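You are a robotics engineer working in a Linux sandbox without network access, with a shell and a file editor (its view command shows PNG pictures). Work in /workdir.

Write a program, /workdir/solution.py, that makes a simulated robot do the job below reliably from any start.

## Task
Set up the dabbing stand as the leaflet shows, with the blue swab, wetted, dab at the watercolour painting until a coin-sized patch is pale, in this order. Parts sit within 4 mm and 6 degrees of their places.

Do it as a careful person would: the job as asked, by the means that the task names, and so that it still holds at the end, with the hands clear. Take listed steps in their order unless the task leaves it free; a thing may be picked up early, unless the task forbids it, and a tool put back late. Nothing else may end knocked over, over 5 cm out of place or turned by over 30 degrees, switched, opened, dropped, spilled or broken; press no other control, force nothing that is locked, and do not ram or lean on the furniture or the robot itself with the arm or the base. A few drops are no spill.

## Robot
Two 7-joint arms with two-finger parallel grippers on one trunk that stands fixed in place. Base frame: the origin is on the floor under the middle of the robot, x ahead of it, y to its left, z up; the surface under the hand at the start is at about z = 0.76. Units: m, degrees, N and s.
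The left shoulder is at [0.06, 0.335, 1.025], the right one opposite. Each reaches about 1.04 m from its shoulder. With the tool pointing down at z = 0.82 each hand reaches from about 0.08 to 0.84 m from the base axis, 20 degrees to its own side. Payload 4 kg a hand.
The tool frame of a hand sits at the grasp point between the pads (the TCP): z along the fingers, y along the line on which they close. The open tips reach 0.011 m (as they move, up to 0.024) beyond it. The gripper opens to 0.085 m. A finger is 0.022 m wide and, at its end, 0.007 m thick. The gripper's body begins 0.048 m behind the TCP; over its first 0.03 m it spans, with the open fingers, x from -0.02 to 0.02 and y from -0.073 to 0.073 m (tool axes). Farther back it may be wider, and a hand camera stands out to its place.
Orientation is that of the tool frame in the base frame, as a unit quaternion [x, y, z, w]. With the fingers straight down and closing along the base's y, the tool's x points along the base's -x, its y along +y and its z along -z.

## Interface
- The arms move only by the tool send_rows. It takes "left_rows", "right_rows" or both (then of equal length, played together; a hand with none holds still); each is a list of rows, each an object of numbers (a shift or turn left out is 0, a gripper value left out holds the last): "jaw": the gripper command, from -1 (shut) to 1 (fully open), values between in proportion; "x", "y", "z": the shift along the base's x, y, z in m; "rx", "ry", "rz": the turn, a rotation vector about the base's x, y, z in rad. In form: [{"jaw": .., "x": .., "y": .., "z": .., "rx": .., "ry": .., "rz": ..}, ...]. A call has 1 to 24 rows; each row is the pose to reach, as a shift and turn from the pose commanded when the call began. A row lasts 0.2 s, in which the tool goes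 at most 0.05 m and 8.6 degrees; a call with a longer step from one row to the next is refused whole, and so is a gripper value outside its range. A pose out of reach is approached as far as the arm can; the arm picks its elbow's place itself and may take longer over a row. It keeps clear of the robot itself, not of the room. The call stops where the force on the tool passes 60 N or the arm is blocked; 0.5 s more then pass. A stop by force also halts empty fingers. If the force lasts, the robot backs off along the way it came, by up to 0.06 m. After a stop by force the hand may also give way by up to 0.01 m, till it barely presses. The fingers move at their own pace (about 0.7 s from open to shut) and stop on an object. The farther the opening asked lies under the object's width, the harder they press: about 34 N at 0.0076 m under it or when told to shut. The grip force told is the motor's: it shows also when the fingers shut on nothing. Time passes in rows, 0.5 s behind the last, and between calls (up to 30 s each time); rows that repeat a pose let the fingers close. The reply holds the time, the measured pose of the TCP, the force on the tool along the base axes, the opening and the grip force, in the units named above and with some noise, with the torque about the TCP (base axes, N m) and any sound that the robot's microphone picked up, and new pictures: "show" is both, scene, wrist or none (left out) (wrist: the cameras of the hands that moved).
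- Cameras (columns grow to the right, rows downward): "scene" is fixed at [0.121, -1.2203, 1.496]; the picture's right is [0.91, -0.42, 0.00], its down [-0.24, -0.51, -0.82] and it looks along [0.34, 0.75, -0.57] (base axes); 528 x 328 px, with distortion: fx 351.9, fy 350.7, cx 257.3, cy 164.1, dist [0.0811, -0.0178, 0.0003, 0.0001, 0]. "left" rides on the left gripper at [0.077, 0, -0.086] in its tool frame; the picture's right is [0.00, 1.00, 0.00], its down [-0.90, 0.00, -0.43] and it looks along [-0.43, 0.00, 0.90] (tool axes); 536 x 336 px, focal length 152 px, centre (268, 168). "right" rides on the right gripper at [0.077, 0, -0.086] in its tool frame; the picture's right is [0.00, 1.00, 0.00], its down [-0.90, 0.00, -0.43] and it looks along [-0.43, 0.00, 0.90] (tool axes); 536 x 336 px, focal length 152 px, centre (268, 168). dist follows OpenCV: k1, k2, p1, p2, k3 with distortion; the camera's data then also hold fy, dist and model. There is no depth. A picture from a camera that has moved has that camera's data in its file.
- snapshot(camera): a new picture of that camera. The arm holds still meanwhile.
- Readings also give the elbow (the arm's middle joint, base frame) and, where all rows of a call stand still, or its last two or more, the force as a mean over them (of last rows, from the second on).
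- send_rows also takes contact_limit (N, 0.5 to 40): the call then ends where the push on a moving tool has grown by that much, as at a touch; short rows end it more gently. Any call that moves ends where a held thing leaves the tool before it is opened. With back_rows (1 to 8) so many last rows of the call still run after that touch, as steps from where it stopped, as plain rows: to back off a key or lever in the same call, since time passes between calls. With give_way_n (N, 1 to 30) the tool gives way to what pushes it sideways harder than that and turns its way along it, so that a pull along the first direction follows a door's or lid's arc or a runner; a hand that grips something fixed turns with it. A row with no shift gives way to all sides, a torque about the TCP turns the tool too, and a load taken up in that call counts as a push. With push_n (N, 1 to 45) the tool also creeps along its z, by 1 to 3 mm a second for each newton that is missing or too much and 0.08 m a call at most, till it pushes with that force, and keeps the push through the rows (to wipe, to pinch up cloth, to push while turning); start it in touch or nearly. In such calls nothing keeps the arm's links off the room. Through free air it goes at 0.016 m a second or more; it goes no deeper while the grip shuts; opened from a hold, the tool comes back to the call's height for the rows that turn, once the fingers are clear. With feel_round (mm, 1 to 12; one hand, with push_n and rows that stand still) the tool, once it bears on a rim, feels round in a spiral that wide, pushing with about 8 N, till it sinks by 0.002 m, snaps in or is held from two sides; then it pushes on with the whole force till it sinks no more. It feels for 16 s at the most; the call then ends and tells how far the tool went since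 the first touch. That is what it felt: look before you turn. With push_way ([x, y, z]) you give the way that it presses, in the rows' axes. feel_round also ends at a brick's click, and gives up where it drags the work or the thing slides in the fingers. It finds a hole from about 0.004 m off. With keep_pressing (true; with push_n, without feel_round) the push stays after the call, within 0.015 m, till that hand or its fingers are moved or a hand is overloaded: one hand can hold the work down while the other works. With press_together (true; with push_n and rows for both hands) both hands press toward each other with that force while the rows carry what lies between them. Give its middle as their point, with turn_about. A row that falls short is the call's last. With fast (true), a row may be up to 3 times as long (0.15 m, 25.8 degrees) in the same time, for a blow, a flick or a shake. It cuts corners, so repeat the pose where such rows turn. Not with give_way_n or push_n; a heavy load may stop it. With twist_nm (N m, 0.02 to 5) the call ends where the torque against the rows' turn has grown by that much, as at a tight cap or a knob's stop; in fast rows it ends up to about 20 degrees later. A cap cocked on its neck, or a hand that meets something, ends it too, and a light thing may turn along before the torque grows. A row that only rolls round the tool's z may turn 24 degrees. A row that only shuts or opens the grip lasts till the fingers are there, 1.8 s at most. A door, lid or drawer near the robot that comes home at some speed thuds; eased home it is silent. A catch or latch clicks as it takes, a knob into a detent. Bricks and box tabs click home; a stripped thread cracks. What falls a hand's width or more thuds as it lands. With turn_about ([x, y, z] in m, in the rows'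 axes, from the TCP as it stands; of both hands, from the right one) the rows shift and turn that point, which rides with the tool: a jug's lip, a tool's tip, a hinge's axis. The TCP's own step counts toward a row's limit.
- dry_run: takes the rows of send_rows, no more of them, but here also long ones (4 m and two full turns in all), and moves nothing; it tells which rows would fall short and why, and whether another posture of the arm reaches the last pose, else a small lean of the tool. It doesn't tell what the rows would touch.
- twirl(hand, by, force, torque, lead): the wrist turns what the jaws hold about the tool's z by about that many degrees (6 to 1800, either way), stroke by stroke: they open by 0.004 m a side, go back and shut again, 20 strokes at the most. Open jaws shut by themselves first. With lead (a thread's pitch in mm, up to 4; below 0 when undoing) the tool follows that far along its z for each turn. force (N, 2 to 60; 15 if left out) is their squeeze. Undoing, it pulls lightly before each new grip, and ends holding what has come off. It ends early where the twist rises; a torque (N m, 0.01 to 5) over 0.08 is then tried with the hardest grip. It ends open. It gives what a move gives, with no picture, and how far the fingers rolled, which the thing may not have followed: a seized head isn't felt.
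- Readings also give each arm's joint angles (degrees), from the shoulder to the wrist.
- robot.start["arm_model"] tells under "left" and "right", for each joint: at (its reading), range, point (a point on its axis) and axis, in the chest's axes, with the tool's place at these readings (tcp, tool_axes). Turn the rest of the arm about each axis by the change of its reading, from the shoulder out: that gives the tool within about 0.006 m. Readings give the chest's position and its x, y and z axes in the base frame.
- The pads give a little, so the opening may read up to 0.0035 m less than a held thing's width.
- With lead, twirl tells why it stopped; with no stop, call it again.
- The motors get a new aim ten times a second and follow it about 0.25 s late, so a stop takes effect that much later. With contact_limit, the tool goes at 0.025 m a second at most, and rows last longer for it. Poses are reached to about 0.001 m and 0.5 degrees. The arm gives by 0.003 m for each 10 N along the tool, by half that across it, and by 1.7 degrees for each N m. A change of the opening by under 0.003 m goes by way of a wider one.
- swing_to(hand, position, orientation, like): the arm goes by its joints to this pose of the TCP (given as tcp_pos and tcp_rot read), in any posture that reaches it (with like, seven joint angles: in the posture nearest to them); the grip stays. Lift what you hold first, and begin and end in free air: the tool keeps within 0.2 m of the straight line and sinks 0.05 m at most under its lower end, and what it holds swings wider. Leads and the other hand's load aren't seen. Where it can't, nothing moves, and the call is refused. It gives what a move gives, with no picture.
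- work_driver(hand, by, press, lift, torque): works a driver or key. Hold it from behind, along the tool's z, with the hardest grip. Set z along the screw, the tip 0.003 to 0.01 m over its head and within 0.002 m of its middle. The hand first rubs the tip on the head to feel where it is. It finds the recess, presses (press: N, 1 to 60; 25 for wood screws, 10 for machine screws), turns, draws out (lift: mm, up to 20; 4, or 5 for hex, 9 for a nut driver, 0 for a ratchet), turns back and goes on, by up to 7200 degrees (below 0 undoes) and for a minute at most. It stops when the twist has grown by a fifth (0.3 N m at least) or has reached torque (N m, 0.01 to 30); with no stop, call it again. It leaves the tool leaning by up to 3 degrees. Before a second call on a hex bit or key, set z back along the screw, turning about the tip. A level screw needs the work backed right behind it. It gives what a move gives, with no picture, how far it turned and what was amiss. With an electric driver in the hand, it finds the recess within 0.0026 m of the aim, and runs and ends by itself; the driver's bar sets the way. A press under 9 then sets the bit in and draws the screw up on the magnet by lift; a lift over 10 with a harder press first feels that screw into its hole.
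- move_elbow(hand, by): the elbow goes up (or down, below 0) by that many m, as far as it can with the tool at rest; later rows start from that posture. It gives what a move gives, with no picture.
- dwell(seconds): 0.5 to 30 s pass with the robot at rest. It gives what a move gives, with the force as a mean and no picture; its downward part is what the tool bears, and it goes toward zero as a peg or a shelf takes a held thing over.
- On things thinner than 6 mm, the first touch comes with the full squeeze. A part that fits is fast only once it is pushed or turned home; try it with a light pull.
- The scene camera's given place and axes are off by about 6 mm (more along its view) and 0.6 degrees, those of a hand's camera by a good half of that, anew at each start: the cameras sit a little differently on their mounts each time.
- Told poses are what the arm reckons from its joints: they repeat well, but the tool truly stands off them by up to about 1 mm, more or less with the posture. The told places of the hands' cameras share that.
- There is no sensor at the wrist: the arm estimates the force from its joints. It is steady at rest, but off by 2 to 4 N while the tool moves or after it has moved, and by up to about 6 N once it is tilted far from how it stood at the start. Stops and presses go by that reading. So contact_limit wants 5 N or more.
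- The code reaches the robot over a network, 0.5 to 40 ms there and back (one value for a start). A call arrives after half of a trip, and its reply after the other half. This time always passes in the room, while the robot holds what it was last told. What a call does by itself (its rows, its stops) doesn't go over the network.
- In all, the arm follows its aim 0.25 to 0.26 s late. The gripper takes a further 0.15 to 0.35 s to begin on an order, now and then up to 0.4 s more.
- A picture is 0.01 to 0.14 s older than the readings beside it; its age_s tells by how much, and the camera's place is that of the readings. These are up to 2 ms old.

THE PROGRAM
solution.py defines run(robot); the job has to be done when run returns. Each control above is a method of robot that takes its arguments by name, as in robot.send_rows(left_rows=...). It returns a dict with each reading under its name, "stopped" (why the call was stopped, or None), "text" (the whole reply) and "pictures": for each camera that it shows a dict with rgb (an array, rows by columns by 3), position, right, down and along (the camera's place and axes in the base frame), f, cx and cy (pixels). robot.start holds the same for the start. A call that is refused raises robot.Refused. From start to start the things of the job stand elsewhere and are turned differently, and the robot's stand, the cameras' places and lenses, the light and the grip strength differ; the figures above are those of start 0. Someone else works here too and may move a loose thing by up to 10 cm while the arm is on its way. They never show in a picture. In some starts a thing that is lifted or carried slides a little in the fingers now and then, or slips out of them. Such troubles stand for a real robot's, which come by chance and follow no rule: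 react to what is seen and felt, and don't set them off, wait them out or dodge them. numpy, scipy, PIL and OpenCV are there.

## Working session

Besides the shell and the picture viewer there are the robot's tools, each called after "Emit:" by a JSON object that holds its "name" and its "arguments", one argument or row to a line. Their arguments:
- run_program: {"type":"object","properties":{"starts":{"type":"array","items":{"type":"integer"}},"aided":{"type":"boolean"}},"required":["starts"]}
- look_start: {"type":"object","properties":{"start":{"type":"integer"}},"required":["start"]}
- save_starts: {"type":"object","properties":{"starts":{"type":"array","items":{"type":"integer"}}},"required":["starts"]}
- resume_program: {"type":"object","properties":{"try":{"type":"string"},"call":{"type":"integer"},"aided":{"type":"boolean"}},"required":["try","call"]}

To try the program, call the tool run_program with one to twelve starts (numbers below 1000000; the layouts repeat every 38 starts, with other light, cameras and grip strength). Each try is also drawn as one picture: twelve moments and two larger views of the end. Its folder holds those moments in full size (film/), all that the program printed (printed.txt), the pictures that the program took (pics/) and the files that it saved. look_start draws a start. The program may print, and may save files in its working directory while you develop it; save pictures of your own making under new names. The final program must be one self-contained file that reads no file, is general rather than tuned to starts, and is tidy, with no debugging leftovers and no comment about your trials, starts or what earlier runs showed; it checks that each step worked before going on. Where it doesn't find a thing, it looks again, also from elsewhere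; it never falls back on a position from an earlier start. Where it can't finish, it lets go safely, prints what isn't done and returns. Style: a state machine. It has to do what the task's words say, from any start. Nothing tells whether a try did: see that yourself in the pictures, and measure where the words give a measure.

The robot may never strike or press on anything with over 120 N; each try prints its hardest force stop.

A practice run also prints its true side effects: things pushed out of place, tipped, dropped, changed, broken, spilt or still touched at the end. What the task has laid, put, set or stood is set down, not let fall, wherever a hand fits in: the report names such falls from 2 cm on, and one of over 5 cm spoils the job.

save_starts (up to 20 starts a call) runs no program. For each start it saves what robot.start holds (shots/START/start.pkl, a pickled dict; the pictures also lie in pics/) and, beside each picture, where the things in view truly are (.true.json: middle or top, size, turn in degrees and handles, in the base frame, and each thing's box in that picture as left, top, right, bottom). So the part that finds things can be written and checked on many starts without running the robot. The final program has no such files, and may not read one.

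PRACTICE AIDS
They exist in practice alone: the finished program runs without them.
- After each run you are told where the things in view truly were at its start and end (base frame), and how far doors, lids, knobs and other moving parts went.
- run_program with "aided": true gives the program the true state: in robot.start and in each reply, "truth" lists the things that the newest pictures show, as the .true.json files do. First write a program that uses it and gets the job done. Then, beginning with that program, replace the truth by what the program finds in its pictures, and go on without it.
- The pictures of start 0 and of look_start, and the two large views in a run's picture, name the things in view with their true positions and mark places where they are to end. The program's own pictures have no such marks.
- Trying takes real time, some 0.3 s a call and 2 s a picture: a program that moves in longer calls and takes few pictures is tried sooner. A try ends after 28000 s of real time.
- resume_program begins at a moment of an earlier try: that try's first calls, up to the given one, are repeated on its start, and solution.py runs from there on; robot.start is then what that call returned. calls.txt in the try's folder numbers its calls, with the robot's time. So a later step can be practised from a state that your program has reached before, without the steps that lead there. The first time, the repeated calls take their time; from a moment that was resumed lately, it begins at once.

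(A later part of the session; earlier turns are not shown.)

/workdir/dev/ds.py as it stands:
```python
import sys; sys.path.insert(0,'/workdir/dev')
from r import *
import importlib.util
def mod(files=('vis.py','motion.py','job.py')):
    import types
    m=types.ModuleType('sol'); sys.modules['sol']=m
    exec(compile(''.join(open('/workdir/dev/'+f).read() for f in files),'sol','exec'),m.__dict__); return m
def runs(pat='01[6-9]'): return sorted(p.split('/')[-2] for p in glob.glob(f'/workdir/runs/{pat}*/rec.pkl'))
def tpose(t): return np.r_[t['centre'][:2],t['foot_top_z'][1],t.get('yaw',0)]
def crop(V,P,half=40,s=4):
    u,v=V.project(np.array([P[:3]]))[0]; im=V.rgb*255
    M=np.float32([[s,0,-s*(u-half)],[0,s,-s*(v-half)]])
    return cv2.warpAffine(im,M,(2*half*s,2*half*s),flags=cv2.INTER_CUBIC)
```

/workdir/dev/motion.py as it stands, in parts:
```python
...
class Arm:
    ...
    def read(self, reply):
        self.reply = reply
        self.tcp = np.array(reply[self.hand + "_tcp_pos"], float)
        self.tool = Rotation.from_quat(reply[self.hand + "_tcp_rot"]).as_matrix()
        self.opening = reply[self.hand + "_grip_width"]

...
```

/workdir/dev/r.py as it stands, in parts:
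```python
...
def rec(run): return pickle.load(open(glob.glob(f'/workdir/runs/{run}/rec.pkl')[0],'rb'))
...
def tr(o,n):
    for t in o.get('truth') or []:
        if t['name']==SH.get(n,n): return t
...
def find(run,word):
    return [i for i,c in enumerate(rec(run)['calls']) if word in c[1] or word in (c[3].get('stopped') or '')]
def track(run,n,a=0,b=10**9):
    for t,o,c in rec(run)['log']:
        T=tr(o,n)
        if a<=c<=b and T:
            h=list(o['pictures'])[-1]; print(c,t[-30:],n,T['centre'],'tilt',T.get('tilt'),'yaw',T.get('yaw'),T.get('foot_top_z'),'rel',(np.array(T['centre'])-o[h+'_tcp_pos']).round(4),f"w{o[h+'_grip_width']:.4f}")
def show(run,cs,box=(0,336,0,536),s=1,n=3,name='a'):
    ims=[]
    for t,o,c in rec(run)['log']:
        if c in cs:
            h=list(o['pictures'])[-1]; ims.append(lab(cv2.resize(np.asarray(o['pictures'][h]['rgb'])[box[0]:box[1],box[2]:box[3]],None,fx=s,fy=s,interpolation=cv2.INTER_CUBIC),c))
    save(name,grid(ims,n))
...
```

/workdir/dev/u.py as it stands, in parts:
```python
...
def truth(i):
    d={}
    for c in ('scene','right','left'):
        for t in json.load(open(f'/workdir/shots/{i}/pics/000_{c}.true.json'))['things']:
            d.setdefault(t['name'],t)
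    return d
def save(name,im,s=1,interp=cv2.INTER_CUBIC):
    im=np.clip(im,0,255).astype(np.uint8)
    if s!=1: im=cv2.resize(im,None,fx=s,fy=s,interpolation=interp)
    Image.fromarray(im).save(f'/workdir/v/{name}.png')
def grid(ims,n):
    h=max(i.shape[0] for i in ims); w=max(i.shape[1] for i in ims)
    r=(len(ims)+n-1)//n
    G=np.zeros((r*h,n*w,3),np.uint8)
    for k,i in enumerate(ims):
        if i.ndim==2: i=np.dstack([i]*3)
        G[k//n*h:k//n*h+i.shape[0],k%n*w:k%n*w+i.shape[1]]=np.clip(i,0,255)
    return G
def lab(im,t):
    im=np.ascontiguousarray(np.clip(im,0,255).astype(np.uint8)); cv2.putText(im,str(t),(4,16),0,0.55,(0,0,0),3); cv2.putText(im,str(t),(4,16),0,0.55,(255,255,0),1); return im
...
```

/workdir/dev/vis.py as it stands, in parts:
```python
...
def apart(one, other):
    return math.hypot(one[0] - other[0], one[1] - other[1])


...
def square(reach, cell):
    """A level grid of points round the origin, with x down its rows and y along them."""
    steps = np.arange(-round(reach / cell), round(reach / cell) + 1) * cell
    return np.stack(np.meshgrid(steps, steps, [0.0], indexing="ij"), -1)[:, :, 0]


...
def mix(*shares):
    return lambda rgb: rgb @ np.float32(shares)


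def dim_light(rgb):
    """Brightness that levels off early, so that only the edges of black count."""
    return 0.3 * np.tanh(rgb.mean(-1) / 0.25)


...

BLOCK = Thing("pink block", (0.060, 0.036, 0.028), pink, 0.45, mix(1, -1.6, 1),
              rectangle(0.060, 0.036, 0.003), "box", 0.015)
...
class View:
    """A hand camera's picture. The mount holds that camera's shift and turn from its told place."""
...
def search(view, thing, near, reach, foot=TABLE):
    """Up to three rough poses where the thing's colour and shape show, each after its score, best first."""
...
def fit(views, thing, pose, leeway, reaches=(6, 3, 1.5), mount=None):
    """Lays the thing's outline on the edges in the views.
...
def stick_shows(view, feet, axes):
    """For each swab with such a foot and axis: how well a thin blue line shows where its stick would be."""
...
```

View /workdir/v/a.png

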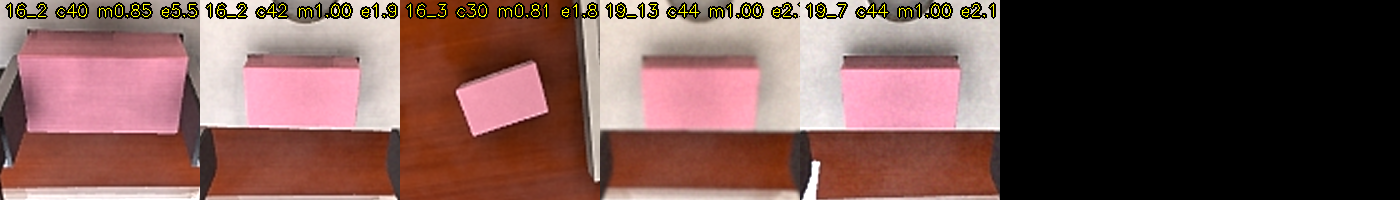

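```bash
cd /workdir/dev; python3 - <<'E'
s=open('vis.py').read()
s=s.replace('''def dim_light(rgb):''','''def bright_pink(rgb):
    return np.maximum(mix(1, -1.8, 1)(rgb), 0) * rgb[..., 2]


def dim_light(rgb):''').replace("mix(1, -1.6, 1),","bright_pink,")
open('vis.py','w').write(s)
E
cat > t16.py <<'E'
from ds import *
res={}
for run in runs():
    R=rec(run); pics={c:o for t,o,c in R['log']}; n=0
    for i,(c,fn,name,nv,pose,m,v) in enumerate(R['fits']):
        if name!='stand' or c not in pics or m<0.6: continue
        t=tr(pics[c],'stand')
        if not t: continue
        tag=R['calls'][c][1]; o=pics[c]; h=list(o['pictures'])[-1]
        T=tpose(t); e=(pose[:2]-T[:2])*1000; dy=(pose[3]-T[3]+180)%360-180
        if abs(dy)>20: continue
        if 'calibrate' in tag and nv>1: k='calib'
        elif 'seat_part' in tag: k=('release' if o[h+'_grasp_force']<10 else 'approach')
        elif 'check_stand' in tag: k='check'
        else: continue
        res.setdefault(k,[]).append((np.hypot(*e),abs(dy),v))
        if np.hypot(*e)>1.6: print(run,c,k,e.round(1),round(dy,1),f'm{m:.2f} v{v:.2f}')
for k,a in res.items():
    a=np.array(a); print(k,len(a),np.percentile(a[:,0],[50,90,100]).round(1),np.percentile(a[:,1],[50,90,100]).round(2))
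E
python3 t16.py
```

```text
016_start2 37 approach [-1.3 -1.2] 1.9 m1.00 v0.83
016_start2 42 release [-1.3 -1.1] 1.8 m1.00 v0.76
016_start2 88 approach [-3.9  0.2] 1.9 m0.94 v0.36
016_start2 97 approach [-2.9  0.3] 1.8 m1.00 v0.32
016_start2 104 approach [-3.   0.4] 1.8 m1.00 v0.32
016_start2 111 approach [-2.8  0.3] 1.8 m1.00 v0.32
016_start3 44 approach [ 1.7 -0.3] -2.7 m1.00 v0.55
016_start3 51 approach [ 1.7 -0.1] -2.7 m1.00 v0.55
016_start3 58 approach [ 1.7 -0.3] -2.6 m1.00 v0.55
016_start3 65 approach [1.8 0.7] -2.7 m1.00 v0.55
016_start3 72 approach [1.8 0.6] -2.7 m1.00 v0.55
016_start5 37 approach [ 0.5 -1.6] 2.0 m1.00 v0.83
017_start3 96 release [-4.  -0.8] 0.1 m0.87 v0.28
019_start13 277 check [-0.4  2. ] 0.3 m1.00 v0.40
019_start15 98 approach [-1.7  0.2] -0.2 m0.99 v0.34
019_start15 103 release [-1.8  0.3] -0.3 m0.97 v0.35
019_start3 96 release [-3.5 -0.9] 0.2 m0.90 v0.29
019_start3 114 release [-3.7 -0.3] -0.1 m0.92 v0.33
019_start3 131 release [-3.5 -0.5] -0.1 m0.94 v0.33
019_start3 148 release [-3.5 -0.4] -0.1 m0.95 v0.33
019_start3 165 release [-3.3 -0.5] -0.1 m0.91 v0.33
019_start3 182 release [-3.7 -0.5] -0.1 m0.92 v0.33
calib 32 [0.7 1.2 1.5] [0.27 0.69 2.65]
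approach 73 [0.6 1.8 3.9] [0.26 2.01 2.72]
release 62 [0.7 3.2 4.1] [0.18 0.66 2.08]
check 23 [0.9 1.3 2. ] [0.18 0.52 0.65]
```

```bash
cd /workdir/dev; for s in 7 10 13 15; do echo "== $s"; cat ../runs/019_start$s/printed.txt; python3 - <<E
from r import *
run='019_start$s'
print('take',find(run,'take_swab')[:1],find(run,'take_swab')[-1:], 'ret',find(run,'return_swab')[:1],find(run,'return_swab')[-1:])
E
done
```

```text
== 7
The pink block sits in its recess.
pick_part: the black pot isn't where it seemed to be
The black pot sits in its recess.
The yellow cup sits in its recess.
The blue cup sits in its recess.
return_swab: the holder could not be made out
return_swab: the holder could not be made out
return_swab: the holder could not be made out
return_swab: the holder could not be made out
return_swab: the holder could not be made out
return_swab: the holder could not be made out
Not done: the swab isn't back in its holder.
take [114] [127] ret [174] [248]
== 10
The pink block sits in its recess.
The black pot sits in its recess.
seat_part: stopped in row 6 (right hand): the held thing left the tool; the commanded pose is now the measured one
The yellow cup has left the fingers.
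The yellow cup sits in its recess.
The blue cup sits in its recess.
return_swab: the swab doesn't go into its holder
The job is done.
take [121] [134] ret [179] [214]
== 13
The pink block sits in its recess.
The black pot sits in its recess.
The yellow cup sits in its recess.
The blue cup sits in its recess.
take_swab: the swab holder isn't where it seemed to be
take_swab: the swab holder isn't where it seemed to be
return_swab: the swab doesn't go into its holder
return_swab: the swab doesn't go into its holder
return_swab: the swab doesn't go into its holder
check_stand: out of place: black pot
pick_part: the black pot isn't where it seemed to be
pick_part: the black pot is nowhere to be seen
pick_part: the black pot isn't where it seemed to be
pick_part: the black pot is nowhere to be seen
pick_part: the black pot isn't where it seemed to be
pick_part: the black pot is nowhere to be seen
Not done: the black pot isn't in the stand.
take [106] [133] ret [180] [271]
== 15
The pink block sits in its recess.
pick_part: the black pot isn't where it seemed to be
The black pot sits in its recess.
The yellow cup sits in its recess.
The blue cup sits in its recess.
take_swab: the swab holder isn't where it seemed to be
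take_swab: the swab holder isn't where it seemed to be
return_swab: stopped in row 15 (left hand): the held thing left the tool; the commanded pose is now the measured one
The swab has left the fingers.
Not done: the swab isn't back in its holder.
take [115] [142] ret [188] [189]
```

```bash
cd /workdir/dev; python3 r.py 019_start7 114 127; python3 r.py 019_start7 174 184; echo; python3 r.py 019_start15 115 143;  python3 r.py 019_start15 184 192
```

```text
114 215s take_swab/use/withdraw/go r [ 0.7451 -0.179   0.8897] y-7 t0.2 w0.0648 F [-0.  1. -2.]   
115 216s take_swab/use/withdraw/go r [ 0.7133 -0.1865  0.9495] y-7 t0.1 w0.0648 F [-2.  1. -0.]   
116 220s take_swab/use/withdraw/go r [ 0.3297 -0.5796  1.0204] y-70 t0.2 w0.0648 F [ 1.  0. -1.]   
117 223s use/go_home/withdraw/go l [0.4    0.2194 1.0998] y0 t0.5 w0.0853 F [ 1. -1. -2.]   
118 224s take_swab/use/go_home l [0.4    0.2203 1.1005] y-0 t0.1 w0.0853 F [ 1. -2.  0.]   
119 225s use/go_home/withdraw/go l [0.4    0.22   1.1004] y-0 t0.1 w0.0853 F [ 2. -2.  0.]   
120 225s sight_holder/look_for/use/go_home l [0.4    0.2201 1.1004] y-0 t0.1 w0.0853 F [ 1. -2.  0.]   
121 227s ar_holder/sight_holder/look_for/look l [0.5601 0.1995 1.0796] y0 t14.9 w0.0853 F [ 1. -1. -2.]   
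122 231s e_swab/near_holder/sight_holder/look l [0.7375 0.2038 0.8999] y72 t8.0 w0.0605 F [ 1. -1. -1.]   
      fit sight_holder swab holder 1 [0.7685 0.2396 0.784 ] -3.6 m0.88 v1.00 err [-0.5269  0.6231  0.    ] -89.6
123 235s take_swab/near_holder/look l [0.7273 0.238  0.8667] y2 t35.1 w0.0405 F [-0. -1. -0.]   
      fit near_holder swab holder 2 [0.7689 0.2393 0.784 ] -3.7 m0.88 v1.00 err [-0.1339  0.2592  0.    ] -89.7
124 237s take_swab/go l [0.7403 0.238  0.8436] y2 t35.1 w0.0405 F [ 1. -2. -1.]   
125 239s take_swab/go l [0.7574 0.2386 0.8184] y2 t35.1 w0.0405 F [ 0. -1. -1.] {'contact_limit': 8}  
126 241s take_swab/grip l [0.7574 0.2387 0.8183] y2 t35.2 w0.0027 F [ 0. -1. -1.] {'contact_limit': 40}  
127 242s take_swab/go l [0.7576 0.2393 0.8485] y2 t35.2 w0.0027 F [ 2. -0. -2.]   
174 316s return_swab/use/go_home l [0.3998 0.2199 1.1001] y-0 t0.2 w0.0027 F [-0. -1.  0.]   
175 320s n_swab/near_holder/sight_holder/look l [0.738  0.2057 0.8997] y72 t7.9 w0.0024 F [ 2. -1.  1.]   
      fit sight_holder swab holder 1 [0.7665 0.2303 0.784 ] -4.1 m0.65 v1.00 err [-2.4693 -8.698   0.    ] 89.9
176 324s return_swab/near_holder/look l [0.7253 0.2291 0.8666] y2 t35.0 w0.0024 F [ 0. -1. -0.]   
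      fit near_holder swab holder 2 [0.7687 0.2284 0.784 ] -3.8 m0.37 v1.00 err [ -0.3328 -10.6249   0.    ] -89.8
177 325s return_swab/near_holder/go l [0.725  0.2297 0.8996] y2 t35.0 w0.0024 F [ 2. -1. -3.]   
178 328s n_swab/near_holder/sight_holder/look l [0.7363 0.1971 0.9   ] y72 t7.9 w0.0024 F [ 2.  3. -1.]   
      fit sight_holder swab holder 1 [0.7666 0.2296 0.784 ] -4.0 m0.76 v0.85 err [-2.4279 -9.4491  0.    ] 90.0
179 333s return_swab/near_holder/look l [0.7249 0.2285 0.8666] y2 t35.0 w0.0024 F [ 1. -1. -1.]   
      fit near_holder swab holder 2 [0.7685 0.2274 0.784 ] -3.5 m0.37 v0.90 err [ -0.5179 -11.6293   0.    ] -89.5
180 334s return_swab/near_holder/go l [0.7255 0.2283 0.8997] y2 t35.0 w0.0024 F [ 0. -1.  0.]   
181 337s n_swab/near_holder/sight_holder/look l [0.7361 0.1964 0.8994] y71 t8.3 w0.0024 F [3. 0. 1.]   
      fit sight_holder swab holder 1 [0.7664 0.2291 0.784 ] -4.4 m0.78 v0.85 err [-2.5596 -9.8949  0.    ] 89.6
182 342s return_swab/near_holder/look l [0.7251 0.2279 0.8665] y1 t35.2 w0.0024 F [ 2. -1.  0.]   
      fit near_holder swab holder 2 [0.7684 0.2271 0.784 ] -4.1 m0.37 v0.88 err [ -0.5706 -11.9314   0.    ] 89.9
183 343s return_swab/near_holder/go l [0.725  0.2281 0.8999] y1 t34.8 w0.0024 F [ 2. -2. -1.]   
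184 344s decide l [0.7249 0.228  0.9   ] y1 t34.8 w0.0024 F [ 2. -2. -1.] {'contact_limit': 40}  

115 241s take_swab/use/withdraw/go r [ 0.7065 -0.0602  0.8903] y3 t0.1 w0.0644 F [-0. -1. -2.]   
116 242s take_swab/use/withdraw/go r [ 0.6764 -0.0722  0.9502] y3 t0.1 w0.0644 F [-0.  1. -0.]   
117 246s take_swab/use/withdraw/go r [ 0.3297 -0.5803  1.0199] y-70 t0.2 w0.0644 F [-2.  2.  1.]   
118 249s use/go_home/withdraw/go l [0.3998 0.2201 1.1   ] y0 t0.1 w0.0647 F [ 1. -1. -0.]   
119 250s take_swab/use/go_home l [0.3998 0.2201 1.1   ] y0 t0.1 w0.0647 F [ 2. -0. -0.]   
120 251s use/go_home/withdraw/go l [0.3998 0.2201 1.0999] y0 t0.1 w0.0647 F [ 2. -0. -0.]   
121 252s sight_holder/look_for/use/go_home l [0.3998 0.2201 1.1   ] y0 t0.1 w0.0647 F [ 2. -0. -0.]   
122 254s ar_holder/sight_holder/look_for/look l [0.5605 0.1997 1.08  ] y0 t15.1 w0.0647 F [-1.  1. -1.]   
123 257s e_swab/near_holder/sight_holder/look l [0.7054 0.0917 0.8995] y62 t7.9 w0.0597 F [1. 0. 1.]   
      fit sight_holder swab holder 1 [0.7978 0.0844 0.784 ] 2.0 m0.35 v1.00 
      fit sight_holder swab holder 1 [0.7993 0.0247 0.784 ] 3.5 m0.48 v1.00 
      fit sight_holder swab holder 1 [0.851  0.0853 0.784 ] 0.9 m0.45 v1.00 
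124 259s use/go_home/withdraw/go l [0.6919 0.0979 0.95  ] y62 t8.0 w0.0597 F [ 2. -0. -2.]   
125 262s use/go_home/withdraw/go l [0.3997 0.2202 1.1005] y-0 t0.1 w0.0597 F [0. 0. 0.]   
126 262s take_swab/use/go_home l [0.4002 0.2199 1.1004] y0 t0.2 w0.0597 F [0. 1. 1.]   
127 263s use/go_home/withdraw/go l [0.4002 0.2198 1.1004] y0 t0.2 w0.0597 F [0. 1. 0.]   
128 264s sight_holder/look_for/use/go_home l [0.4002 0.2198 1.1004] y0 t0.2 w0.0597 F [0. 1. 0.]   
129 266s ar_holder/sight_holder/look_for/look l [0.5594 0.02   1.0597] y-0 t14.7 w0.0597 F [1. 0. 1.]   
130 270s e_swab/near_holder/sight_holder/look l [0.7165 0.1211 0.8997] y64 t8.1 w0.0597 F [1. 0. 1.]   
      fit sight_holder swab holder 1 [0.7991 0.086  0.784 ] 1.2 m0.25 v1.00 
      fit sight_holder swab holder 1 [0.8007 0.0267 0.784 ] 0.0 m0.42 v1.00 
      fit sight_holder swab holder 1 [0.8525 0.0887 0.784 ] 1.6 m0.47 v1.00 
131 272s use/go_home/withdraw/go l [0.7024 0.1268 0.9502] y64 t8.0 w0.0597 F [ 2. -1.  0.]   
132 274s use/go_home/withdraw/go l [0.4    0.2198 1.0998] y0 t0.3 w0.0597 F [ 0. -1.  0.]   
133 275s take_swab/use/go_home l [0.4002 0.2199 1.0999] y0 t0.1 w0.0597 F [-1. -0.  0.]   
134 276s use/go_home/withdraw/go l [0.4001 0.2198 1.0999] y0 t0.1 w0.0597 F [-0. -0.  0.]   
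135 277s sight_holder/look_for/use/go_home l [0.4001 0.2198 1.0998] y0 t0.1 w0.0597 F [-0. -0.  0.]   
136 279s ar_holder/sight_holder/look_for/look l [0.48   0.4205 1.1002] y30 t15.0 w0.0597 F [-0. -1.  1.]   
137 282s e_swab/near_holder/sight_holder/look l [0.741  0.3667 0.8996] y86 t7.9 w0.0597 F [-0.  1.  0.]   
      fit sight_holder swab holder 1 [0.7516 0.4095 0.784 ] 12.2 m0.78 v1.00 err [-0.4475 -0.474   0.    ] -89.8
138 286s take_swab/near_holder/look l [0.7118 0.3979 0.8665] y16 t35.1 w0.0398 F [0. 1. 1.]   
      fit near_holder swab holder 2 [0.7517 0.4097 0.784 ] 12.2 m0.78 v1.00 err [-0.3375 -0.2569  0.    ] -89.8
139 288s take_swab/go l [0.7242 0.4021 0.8434] y16 t34.7 w0.0398 F [ 2. -1.  1.]   
140 290s take_swab/go l [0.7413 0.4066 0.8193] y16 t34.7 w0.0398 F [-0.  0.  1.] {'contact_limit': 8}  
141 292s take_swab/grip l [0.7413 0.4064 0.8182] y16 t34.7 w0.0027 F [ 0. -0.  1.] {'contact_limit': 40}  
142 294s take_swab/go l [0.7409 0.406  0.8493] y16 t34.7 w0.0027 F [-0.  1. -0.]   
143 294s decide l [0.7409 0.4059 0.8489] y16 t34.7 w0.0027 F [ 0.  1. -0.] {'contact_limit': 40}  
184 360s decide l [ 0.7755 -0.0353  0.8367] y-16 t35.0 w0.0023 F [ 1. -0.  2.] {'contact_limit': 40}  
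185 361s use/go_home/withdraw/go l [ 0.7751 -0.0354  0.8904] y-16 t35.0 w0.0023 F [ 2. -0.  0.]   
186 362s use/go_home/withdraw/go l [ 0.7755 -0.0358  0.9504] y-16 t35.0 w0.0023 F [-0.  1.  1.]   
187 365s use/go_home/withdraw/go l [0.3995 0.2195 1.1002] y-0 t0.2 w0.0023 F [ 0. -1. -1.]   
188 366s return_swab/use/go_home l [0.4002 0.2204 1.1001] y-0 t0.1 w0.0023 F [ 1. -1. -1.]   
189 370s n_swab/near_holder/sight_holder/look l [0.7237 0.3577 0.9163] y80 t6.9 w0.0000 F [ 0. -1.  1.]  15 (left hand): the held thing left the tool; the commanded pose is now the measured one 
190 370s decide l [0.723  0.3584 0.9149] y80 t7.1 w0.0000 F [-2. -1. -0.] {'contact_limit': 40}  
191 372s finish/withdraw/go l [0.7231 0.3584 0.9488] y80 t7.1 w0.0000 F [ 0. -1. -0.]   
192 375s finish/withdraw/go l [0.3293 0.5812 1.0185] y70 t0.4 w0.0000 F [-1. -0. -0.]   
```

```bash
cd /workdir/dev; python3 r.py 019_start13 106 118; python3 r.py 019_start13 180 200; python3 -c "
from r import *
track('019_start13','swab',125,280)
print()
track('019_start15','swab',125,280)
print()
track('019_start10','swab',125,280)
"
```

```text
106 202s take_swab/use/withdraw/go r [ 0.719  -0.0912  0.8907] y-0 t0.1 w0.0640 F [-2. -2. -0.]   
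107 203s take_swab/use/withdraw/go r [ 0.6885 -0.1027  0.9502] y-0 t0.1 w0.0640 F [ 0. -1.  1.]   
108 206s take_swab/use/withdraw/go r [ 0.3289 -0.5802  1.0208] y-70 t0.3 w0.0640 F [ 0. -0.  1.]   
109 210s use/go_home/withdraw/go l [0.4    0.2191 1.0998] y0 t0.3 w0.0853 F [ 0. -0.  1.]   
110 211s take_swab/use/go_home l [0.3999 0.2205 1.0993] y0 t0.3 w0.0853 F [-0.  0.  1.]   
111 212s use/go_home/withdraw/go l [0.3999 0.2203 1.0994] y0 t0.2 w0.0853 F [-0.  0.  1.]   
112 212s sight_holder/look_for/use/go_home l [0.3998 0.2203 1.0994] y0 t0.3 w0.0853 F [-0.  0.  1.]   
113 214s ar_holder/sight_holder/look_for/look l [0.56   0.1991 1.0799] y0 t15.1 w0.0853 F [ 0. -1.  0.]   
114 218s e_swab/near_holder/sight_holder/look l [0.6912 0.0562 0.8998] y59 t7.9 w0.0605 F [-1. -1.  0.]   
      fit sight_holder swab holder 1 [0.7974 0.0377 0.784 ] -0.1 m0.30 v1.00 
      fit sight_holder swab holder 1 [ 0.7973 -0.0237  0.784 ] -0.8 m0.40 v1.00 
      fit sight_holder swab holder 1 [0.8512 0.0377 0.784 ] 0.3 m0.43 v1.00 
115 219s use/go_home/withdraw/go l [0.6781 0.0636 0.9505] y58 t7.9 w0.0605 F [ 0. -1.  0.]   
116 222s use/go_home/withdraw/go l [0.3993 0.2201 1.1   ] y-0 t0.4 w0.0605 F [ 1. -2.  0.]   
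117 223s take_swab/use/go_home l [0.3999 0.2203 1.0999] y0 t0.2 w0.0605 F [ 0. -2. -0.]   
118 224s use/go_home/withdraw/go l [0.3999 0.2203 1.0999] y-0 t0.1 w0.0605 F [-0. -1. -0.]   
180 325s return_swab/use/go_home l [0.3999 0.2199 1.1003] y-0 t0.3 w0.0024 F [ 1. -1.  0.]   
181 329s n_swab/near_holder/sight_holder/look l [0.7497 0.3216 0.9002] y82 t8.2 w0.0024 F [-0. -1.  1.]   
      fit sight_holder swab holder 1 [0.7575 0.3607 0.784 ] 75.4 m1.00 v0.77 err [-1.5139 -0.3217  0.    ] -0.6
182 333s return_swab/near_holder/look l [0.7169 0.3517 0.8667] y12 t35.1 w0.0024 F [ 1. -0.  0.]   
      fit near_holder swab holder 2 [0.7578 0.3621 0.784 ] 75.2 m0.80 v0.77 err [-1.1602  1.1363  0.    ] -0.8
183 334s return_swab/go l [0.7468 0.3597 0.848 ] y12 t35.1 w0.0024 F [-0. -1. -0.]   
184 336s return_swab/go l [0.7464 0.3598 0.8408] y12 t35.1 w0.0024 F [ 1. -0. -0.] {'contact_limit': 7}  
185 338s return_swab/go l [0.747  0.3594 0.8361] y12 t35.1 w0.0024 F [ 1. -0.  0.] {'contact_limit': 6} 7 (left hand): the force on the tool changed by as much as was asked; the commanded pose now lies on the row's line, as far along as th 
186 339s return_swab/go l [0.7488 0.3608 0.8485] y12 t35.1 w0.0024 F [ 0. -0.  0.]   
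187 341s return_swab/go l [0.7485 0.3605 0.841 ] y12 t35.1 w0.0024 F [1. 0. 0.] {'contact_limit': 7}  
188 342s return_swab/go l [0.7482 0.3601 0.8367] y12 t35.1 w0.0024 F [0. 0. 1.] {'contact_limit': 6} 7 (left hand): the force on the tool changed by as much as was asked; the commanded pose now lies on the row's line, as far along as th 
189 344s return_swab/go l [0.7447 0.3596 0.848 ] y12 t34.8 w0.0024 F [ 1.  0. -1.]   
190 345s return_swab/go l [0.745  0.3595 0.8404] y12 t34.8 w0.0024 F [ 0.  0. -0.] {'contact_limit': 7}  
191 347s return_swab/go l [0.7447 0.3599 0.8368] y12 t34.7 w0.0024 F [-1. -1.  0.] {'contact_limit': 6} 7 (left hand): the force on the tool changed by as much as was asked; the commanded pose now lies on the row's line, as far along as th 
192 348s return_swab/go l [0.747  0.3616 0.8484] y12 t35.2 w0.0024 F [ 0.  0. -1.]   
193 350s return_swab/go l [0.7471 0.3618 0.8398] y12 t35.1 w0.0024 F [-1.  0. -0.] {'contact_limit': 7}  
194 352s return_swab/go l [0.7469 0.3619 0.8366] y12 t35.2 w0.0024 F [-1.  1.  0.] {'contact_limit': 6} 7 (left hand): the force on the tool changed by as much as was asked; the commanded pose now lies on the row's line, as far along as th 
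195 353s return_swab/go l [0.7463 0.3571 0.8491] y12 t35.0 w0.0024 F [-0. -1. -1.]   
196 355s return_swab/go l [0.7462 0.3566 0.8406] y12 t34.8 w0.0024 F [0. 0. 0.] {'contact_limit': 7}  
197 357s return_swab/go l [0.7462 0.3577 0.8366] y12 t34.7 w0.0024 F [ 1. -0.  1.] {'contact_limit': 6} 6 (left hand): the force on the tool changed by as much as was asked; the commanded pose now lies on the row's line, as far along as th 
198 358s return_swab/go l [0.7457 0.3606 0.849 ] y12 t34.8 w0.0024 F [ 1. -0. -1.]   
199 360s return_swab/go l [0.7461 0.3611 0.8404] y12 t34.8 w0.0024 F [ 1. -0.  0.] {'contact_limit': 7}  
200 361s return_swab/go l [0.7458 0.3605 0.8362] y12 t35.1 w0.0024 F [-0. -0. -0.] {'contact_limit': 6} 7 (left hand): the force on the tool changed by as much as was asked; the commanded pose now lies on the row's line, as far along as th 
128 /near_holder/sight_holder/look swab [0.759, 0.36, 0.803] tilt 0 yaw -104.0 [0.766, 0.84] rel [ 0.0127  0.0391 -0.0966] w0.0605
129 ode/take_swab/near_holder/look swab [0.759, 0.36, 0.803] tilt 0 yaw -104.0 [0.766, 0.84] rel [ 0.0425  0.0088 -0.0635] w0.0405
136 un_code/wet_swab/carry_swab/go swab [0.489, -0.188, 0.882] tilt 1 yaw -156.0 [0.845, 0.919] rel [ 0.01   -0.0083 -0.0152] w0.0024
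158 un_code/wet_swab/carry_swab/go swab [0.486, -0.017, 0.881] tilt 0 yaw -150.0 [0.844, 0.918] rel [ 0.0105 -0.0065 -0.0162] w0.0024
161 un_code/wet_swab/carry_swab/go swab [0.488, -0.188, 0.883] tilt 1 yaw -161.0 [0.846, 0.92] rel [ 0.0091 -0.0086 -0.0145] w0.0024
181 /near_holder/sight_holder/look swab [0.751, 0.327, 0.88] tilt 27 yaw -35.0 [0.845, 0.914] rel [ 0.0013  0.0054 -0.0202] w0.0024
182 e/return_swab/near_holder/look swab [0.729, 0.354, 0.851] tilt 1 yaw -108.0 [0.814, 0.888] rel [ 0.0121  0.0023 -0.0157] w0.0024
209 /near_holder/sight_holder/look swab [0.751, 0.328, 0.879] tilt 28 yaw -35.0 [0.845, 0.914] rel [ 0.0011  0.005  -0.0206] w0.0024
210 e/return_swab/near_holder/look swab [0.729, 0.354, 0.85] tilt 0 yaw -108.0 [0.813, 0.887] rel [ 0.0125  0.0018 -0.0162] w0.0024
237 /near_holder/sight_holder/look swab [0.751, 0.328, 0.879] tilt 28 yaw -34.0 [0.845, 0.914] rel [ 0.0013  0.0053 -0.0207] w0.0024
238 e/return_swab/near_holder/look swab [0.73, 0.355, 0.851] tilt 0 yaw -108.0 [0.814, 0.888] rel [ 0.0125  0.0019 -0.016 ] w0.0024
265 /near_holder/sight_holder/look swab [0.751, 0.328, 0.879] tilt 28 yaw -35.0 [0.845, 0.914] rel [ 0.0011  0.0046 -0.0212] w0.0024
266 e/return_swab/near_holder/look swab [0.73, 0.355, 0.851] tilt 1 yaw -108.0 [0.814, 0.888] rel [ 0.0126  0.0023 -0.0159] w0.0024
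271 ain/_run_code/return_swab/look swab [0.759, 0.362, 0.803] tilt 0 yaw -108.0 [0.766, 0.84] rel [ 0.0457  0.0079 -0.0647] w0.0400

130 /near_holder/sight_holder/look swab [0.752, 0.411, 0.803] tilt 0 yaw -78.0 [0.766, 0.84] rel [ 0.0355  0.2899 -0.0967] w0.0597
137 /near_holder/sight_holder/look swab [0.752, 0.411, 0.803] tilt 0 yaw -78.0 [0.766, 0.84] rel [ 0.011   0.0443 -0.0966] w0.0597
138 ode/take_swab/near_holder/look swab [0.752, 0.411, 0.803] tilt 0 yaw -78.0 [0.766, 0.84] rel [ 0.0402  0.0131 -0.0635] w0.0398
145 un_code/wet_swab/carry_swab/go swab [0.474, -0.138, 0.883] tilt 1 yaw -172.0 [0.846, 0.92] rel [ 0.0085 -0.0061 -0.0146] w0.0027
166 un_code/wet_swab/carry_swab/go swab [0.466, 0.032, 0.883] tilt 1 yaw -150.0 [0.846, 0.92] rel [ 0.0104 -0.0044 -0.0153] w0.0023
169 un_code/wet_swab/carry_swab/go swab [0.474, -0.139, 0.883] tilt 1 yaw -161.0 [0.846, 0.92] rel [ 0.0086 -0.0068 -0.0147] w0.0023
189 /near_holder/sight_holder/look swab [0.646, 0.338, 0.767] tilt 98 yaw -66.0 [0.759, 0.776] rel [-0.0777 -0.0197 -0.1493] w0.0000

129 /near_holder/sight_holder/look swab [0.697, 0.352, 0.803] tilt 0 yaw -79.0 [0.766, 0.84] rel [ 0.0103  0.0427 -0.0968] w0.0605
130 ode/take_swab/near_holder/look swab [0.697, 0.352, 0.803] tilt 0 yaw -79.0 [0.766, 0.84] rel [ 0.0414  0.0081 -0.0639] w0.0403
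137 un_code/wet_swab/carry_swab/go swab [0.319, -0.179, 0.881] tilt 1 yaw -170.0 [0.844, 0.918] rel [ 0.006  -0.0086 -0.0168] w0.0023
155 un_code/wet_swab/carry_swab/go swab [0.408, -0.034, 0.882] tilt 1 yaw -155.0 [0.845, 0.919] rel [ 0.0089 -0.0063 -0.0162] w0.0023
158 un_code/wet_swab/carry_swab/go swab [0.319, -0.179, 0.881] tilt 1 yaw -171.0 [0.844, 0.918] rel [ 0.0057 -0.0088 -0.0164] w0.0023
180 /near_holder/sight_holder/look swab [0.692, 0.314, 0.88] tilt 28 yaw -36.0 [0.846, 0.915] rel [ 0.0006  0.002  -0.0198] w0.0023
181 e/return_swab/near_holder/look swab [0.665, 0.346, 0.85] tilt 1 yaw -108.0 [0.813, 0.887] rel [ 0.0104  0.0015 -0.0161] w0.0023
208 /near_holder/sight_holder/look swab [0.691, 0.314, 0.881] tilt 28 yaw -36.0 [0.847, 0.915] rel [-0.0002  0.0016 -0.0196] w0.0023
209 e/return_swab/near_holder/look swab [0.667, 0.346, 0.851] tilt 1 yaw -109.0 [0.813, 0.888] rel [ 0.0102  0.0014 -0.0159] w0.0023
214 ain/_run_code/return_swab/look swab [0.696, 0.351, 0.803] tilt 0 yaw -109.0 [0.766, 0.84] rel [ 0.0431  0.0079 -0.0656] w0.0399
```

```bash
cd /workdir/dev; ls ../runs/019_start15 ../runs/019_start15/film | head -40; python3 -c "
from r import *
R=rec('019_start15')
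for t in R['log'][-1][1]['truth']: print(t['name'],t['centre'],t.get('size'),t.get('yaw'),t.get('tilt'),t.get('foot_top_z'))
show('019_start15',[122,123,137,189],s=1.3,n=2)
"
```

```text
../runs/019_start15:
calls.txt
film
film.png
pics
printed.txt
rec.pkl
solution.py

../runs/019_start15/film:
00_0s.png
01_34s.png
02_61s.png
03_82s.png
04_100s.png
05_123s.png
06_155s.png
07_188s.png
08_221s.png
09_262s.png
10_325s.png
11_375s.png
stone dabbing stand [0.471, -0.054, 0.772] [0.244, 0.112, 0.024] -87.0 0 [0.76, 0.784]
pink blotting block [0.498, -0.052, 0.786] [0.06, 0.036, 0.028] -87.0 0 [0.772, 0.8]
yellow rinse cup [0.466, 0.031, 0.794] [0.052, 0.052, 0.044] -127.0 0 [0.772, 0.816]
blue water cup [0.474, -0.139, 0.794] [0.052, 0.052, 0.044] -167.0 0 [0.772, 0.816]
black swab pot [0.443, -0.055, 0.792] [0.034, 0.034, 0.04] 37.0 0 [0.772, 0.812]
blue swab [0.646, 0.338, 0.767] [0.005, 0.005, 0.074] -66.0 98 [0.759, 0.776]
watercolour painting [0.729, -0.122, 0.761] None None None None
stone swab holder [0.752, 0.41, 0.772] [0.044, 0.044, 0.024] -78.0 0 [0.76, 0.784]
paint box lid [0.75, 0.261, 0.763] None None None None
round brush no. 6 [0.761, 0.17, 0.77] [0.18, 0.006, 0.006] -1.0 0 [0.767, 0.773]
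big wash brush [0.91, 0.446, 0.765] [0.2, 0.01, 0.01] -2.0 1 [0.758, 0.772]
painting rag [0.647, 0.558, 0.761] None None None None
fine detail brush [0.897, 0.499, 0.762] [0.175, 0.004, 0.004] 3.0 0 [0.76, 0.764]
watercolour paint box [0.753, 0.109, 0.767] [0.148, 0.264, 0.013] -89.0 0 [0.76, 0.773]
blue cup board [0.491, 0.195, 0.765] [0.11, 0.19, 0.01] -95.0 0 [0.76, 0.77]
dabbing stand leaflet [0.636, -0.612, 0.893] [0.42, 0.193, 0.265] -89.0 0 [0.76, 1.025]
```

View /workdir/v/a.png

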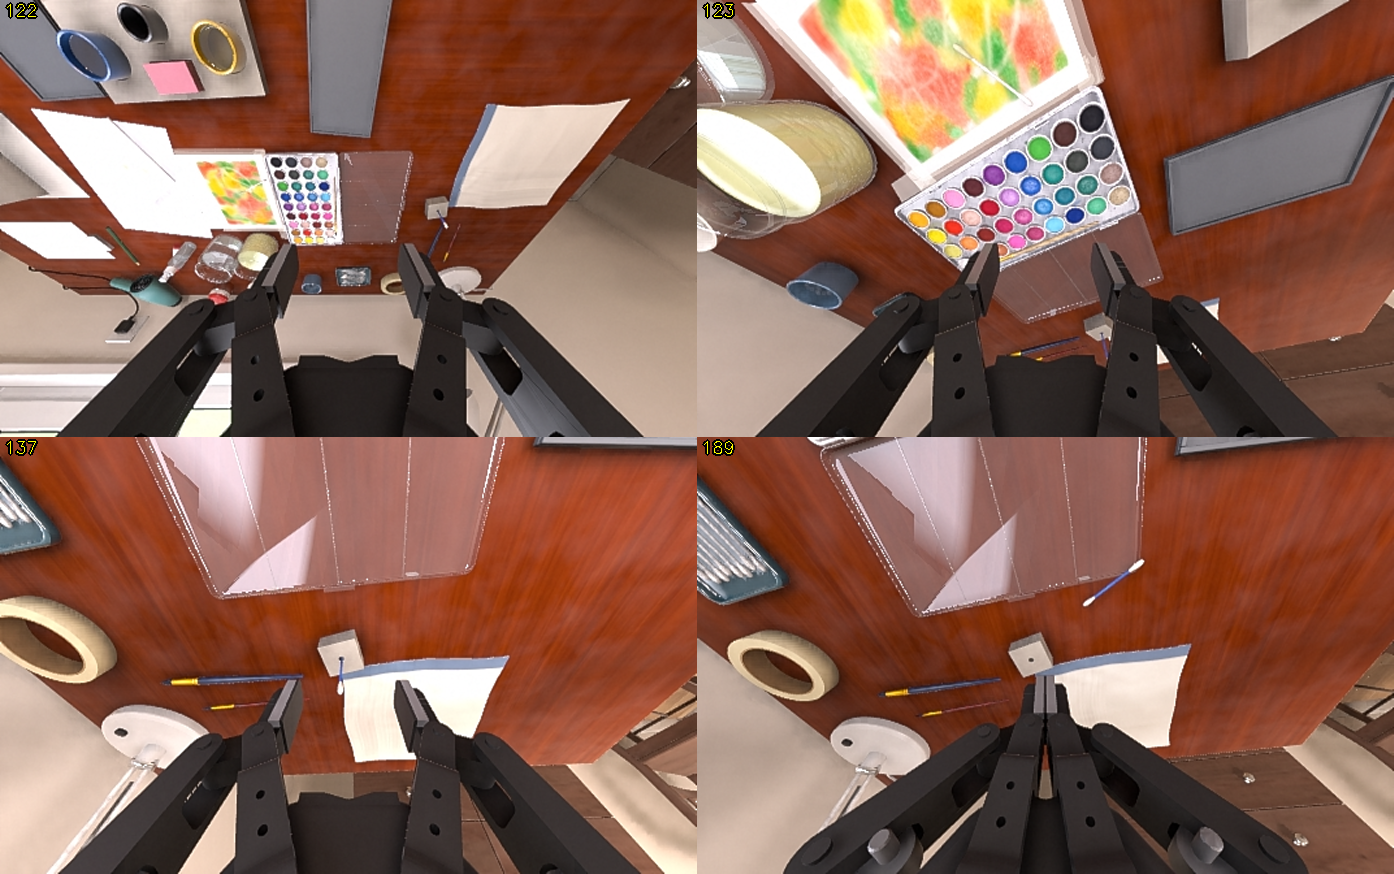

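```bash
cd /workdir/dev; cat > t17.py <<'E'
from ds import *
S=mod()
H=np.array([truth(i)['stone swab holder']['centre'] for i in range(38) if 'stone swab holder' in truth(i)]); print(len(H),H.min(0),H.max(0))
P=np.array([truth(i)['watercolour painting']['centre'] for i in range(38) if 'watercolour painting' in truth(i)]); print(len(P),P.min(0),P.max(0))
P=np.array([truth(i)['stone dabbing stand']['centre'] for i in range(38)]); print(len(P),P.min(0),P.max(0))
def ev(V,T,name):
    out=[]
    for sc,p in S.search(V,S.HOLDER,V.place+[0.1,0,0],0.45):
        r=S.fit([V],S.HOLDER,p,(0.02,0,15),(3,1.5))
        piv=r.pose[:3]-(0.018-0.0065)*S.UP
        axes=(S.UP+S.square(0.26,0.0125)).reshape(-1,3); axes/=np.linalg.norm(axes,axis=1,keepdims=True)
        sh=S.stick_shows(V,piv-0.0065*axes,axes).max()
        out.append(f"{'*' if S.apart(p,T)<0.015 else ' '}s{sc:.2f} m{r.match:.2f} k{sh:.2f}")
    print(name,' | '.join(out))
for run in runs():
    R=rec(run); T=truth(int(run.split('start')[1])%38)['stone swab holder']['centre']
    for tag,o,c in R['log']:
        if 'look_for' in tag and 'holder' in tag:
            ev(S.View(o,'left',R['mount']['left']),T,f'{run} {c}')
E
python3 t17.py
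```

```text
23 [0.68  0.24  0.772] [0.77  0.461 0.772]
38 [ 0.679 -0.272  0.761] [ 0.729 -0.072  0.761]
38 [ 0.355 -0.223  0.772] [0.487 0.011 0.772]Traceback (most recent call last):
  File "/workdir/dev/t17.py", line 16, in <module>
    R=rec(run); T=truth(int(run.split('start')[1])%38)['stone swab holder']['centre']
                  ~~~~~~~~~~~~~~~~~~~~~~~~~~~~~~~~~~~~^^^^^^^^^^^^^^^^^^^^^
KeyError: 'stone swab holder'
```

```bash
cd /workdir/dev; sed -i "s|T=truth(int(run.split('start')\[1\])%38)\['stone swab holder'\]\['centre'\]|T=next((tr(o,'holder')['centre'] for _,o,_ in R['log'] if tr(o,'holder')),None)|" t17.py; python3 t17.py; python3 -c "
from r import *
show('019_start7',[122,175,176,178],box=(60,260,168,368),s=2,n=4,name='a')
ims=[]
for run in ['019_start13','019_start10','019_start12','019_start16','017_start4','017_start6']:
  for t,o,c in rec(run)['log']:
    if 'return_swab' in t or t.endswith('sight_holder/look') and c>170: ims.append(lab(cv2.resize(np.asarray(o['pictures']['left']['rgb'])[100:240,198:338],None,fx=1.9,fy=1.9,interpolation=cv2.INTER_CUBIC),run[9:]+' '+str(c)))
save('b',grid(ims[:2]+ims[9:25],6))
"
```

```text
23 [0.68  0.24  0.772] [0.77  0.461 0.772]
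38 [ 0.679 -0.272  0.761] [ 0.729 -0.072  0.761]
38 [ 0.355 -0.223  0.772] [0.487 0.011 0.772]
017_start2 138 *s0.56 m0.98 k0.27 |  s0.37 m0.58 k0.01 |  s0.36 m0.45 k0.03
017_start3 115 *s0.61 m0.98 k0.36 |  s0.46 m0.92 k0.03 |  s0.39 m0.42 k0.05
017_start3 157 *s0.56 m0.92 k0.05 |  s0.42 m0.75 k-0.07 |  s0.41 m0.83 k-0.10
017_start3 168 *s0.72 m1.00 k0.08 |  s0.41 m0.53 k0.00 |  s0.38 m0.50 k-0.00
017_start3 177 *s0.62 m0.92 k0.10 |  s0.45 m0.77 k0.01 |  s0.39 m0.33 k0.05
017_start4 117 *s0.63 m0.77 k0.55 |  s0.43 m0.67 k0.01 |  s0.39 m0.48 k0.24
017_start6 124 *s0.68 m1.00 k0.45 |  s0.44 m0.50 k-0.03 |  s0.44 m0.65 k0.04
019_start10 128 *s0.64 m0.82 k0.61 |  s0.48 m0.53 k-0.03 |  s0.46 m0.38 k0.06
019_start12 115 *s0.51 m0.83 k0.46 |  s0.48 m0.78 k0.09 |  s0.44 m0.45 k-0.03
019_start13 113  s0.49 m0.70 k0.03 | *s0.48 m1.00 k0.40 |  s0.40 m0.42 k0.10
019_start13 120  s0.47 m0.70 k0.05 |  s0.43 m0.52 k0.05 |  s0.42 m0.70 k-0.12
019_start13 127 *s0.63 m0.90 k0.47 |  s0.39 m0.37 k-0.06 |  s0.39 m0.47 k0.02
019_start15 122  s0.47 m0.63 k-0.03 | *s0.44 m0.90 k0.49 |  s0.40 m0.45 k0.34
019_start15 129  s0.50 m0.65 k0.06 |  s0.46 m0.62 k0.19 |  s0.42 m0.52 k0.09
019_start15 136 *s0.63 m1.00 k0.50 |  s0.42 m0.48 k0.04 |  s0.39 m0.40 k-0.01
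019_start16 113 *s0.61 m0.98 k0.67 |  s0.51 m0.67 k-0.18 |  s0.51 m0.57 k0.05
019_start7 121 *s0.62 m1.00 k0.23 |  s0.37 m0.43 k0.04 |  s0.36 m0.22 k-0.04
```

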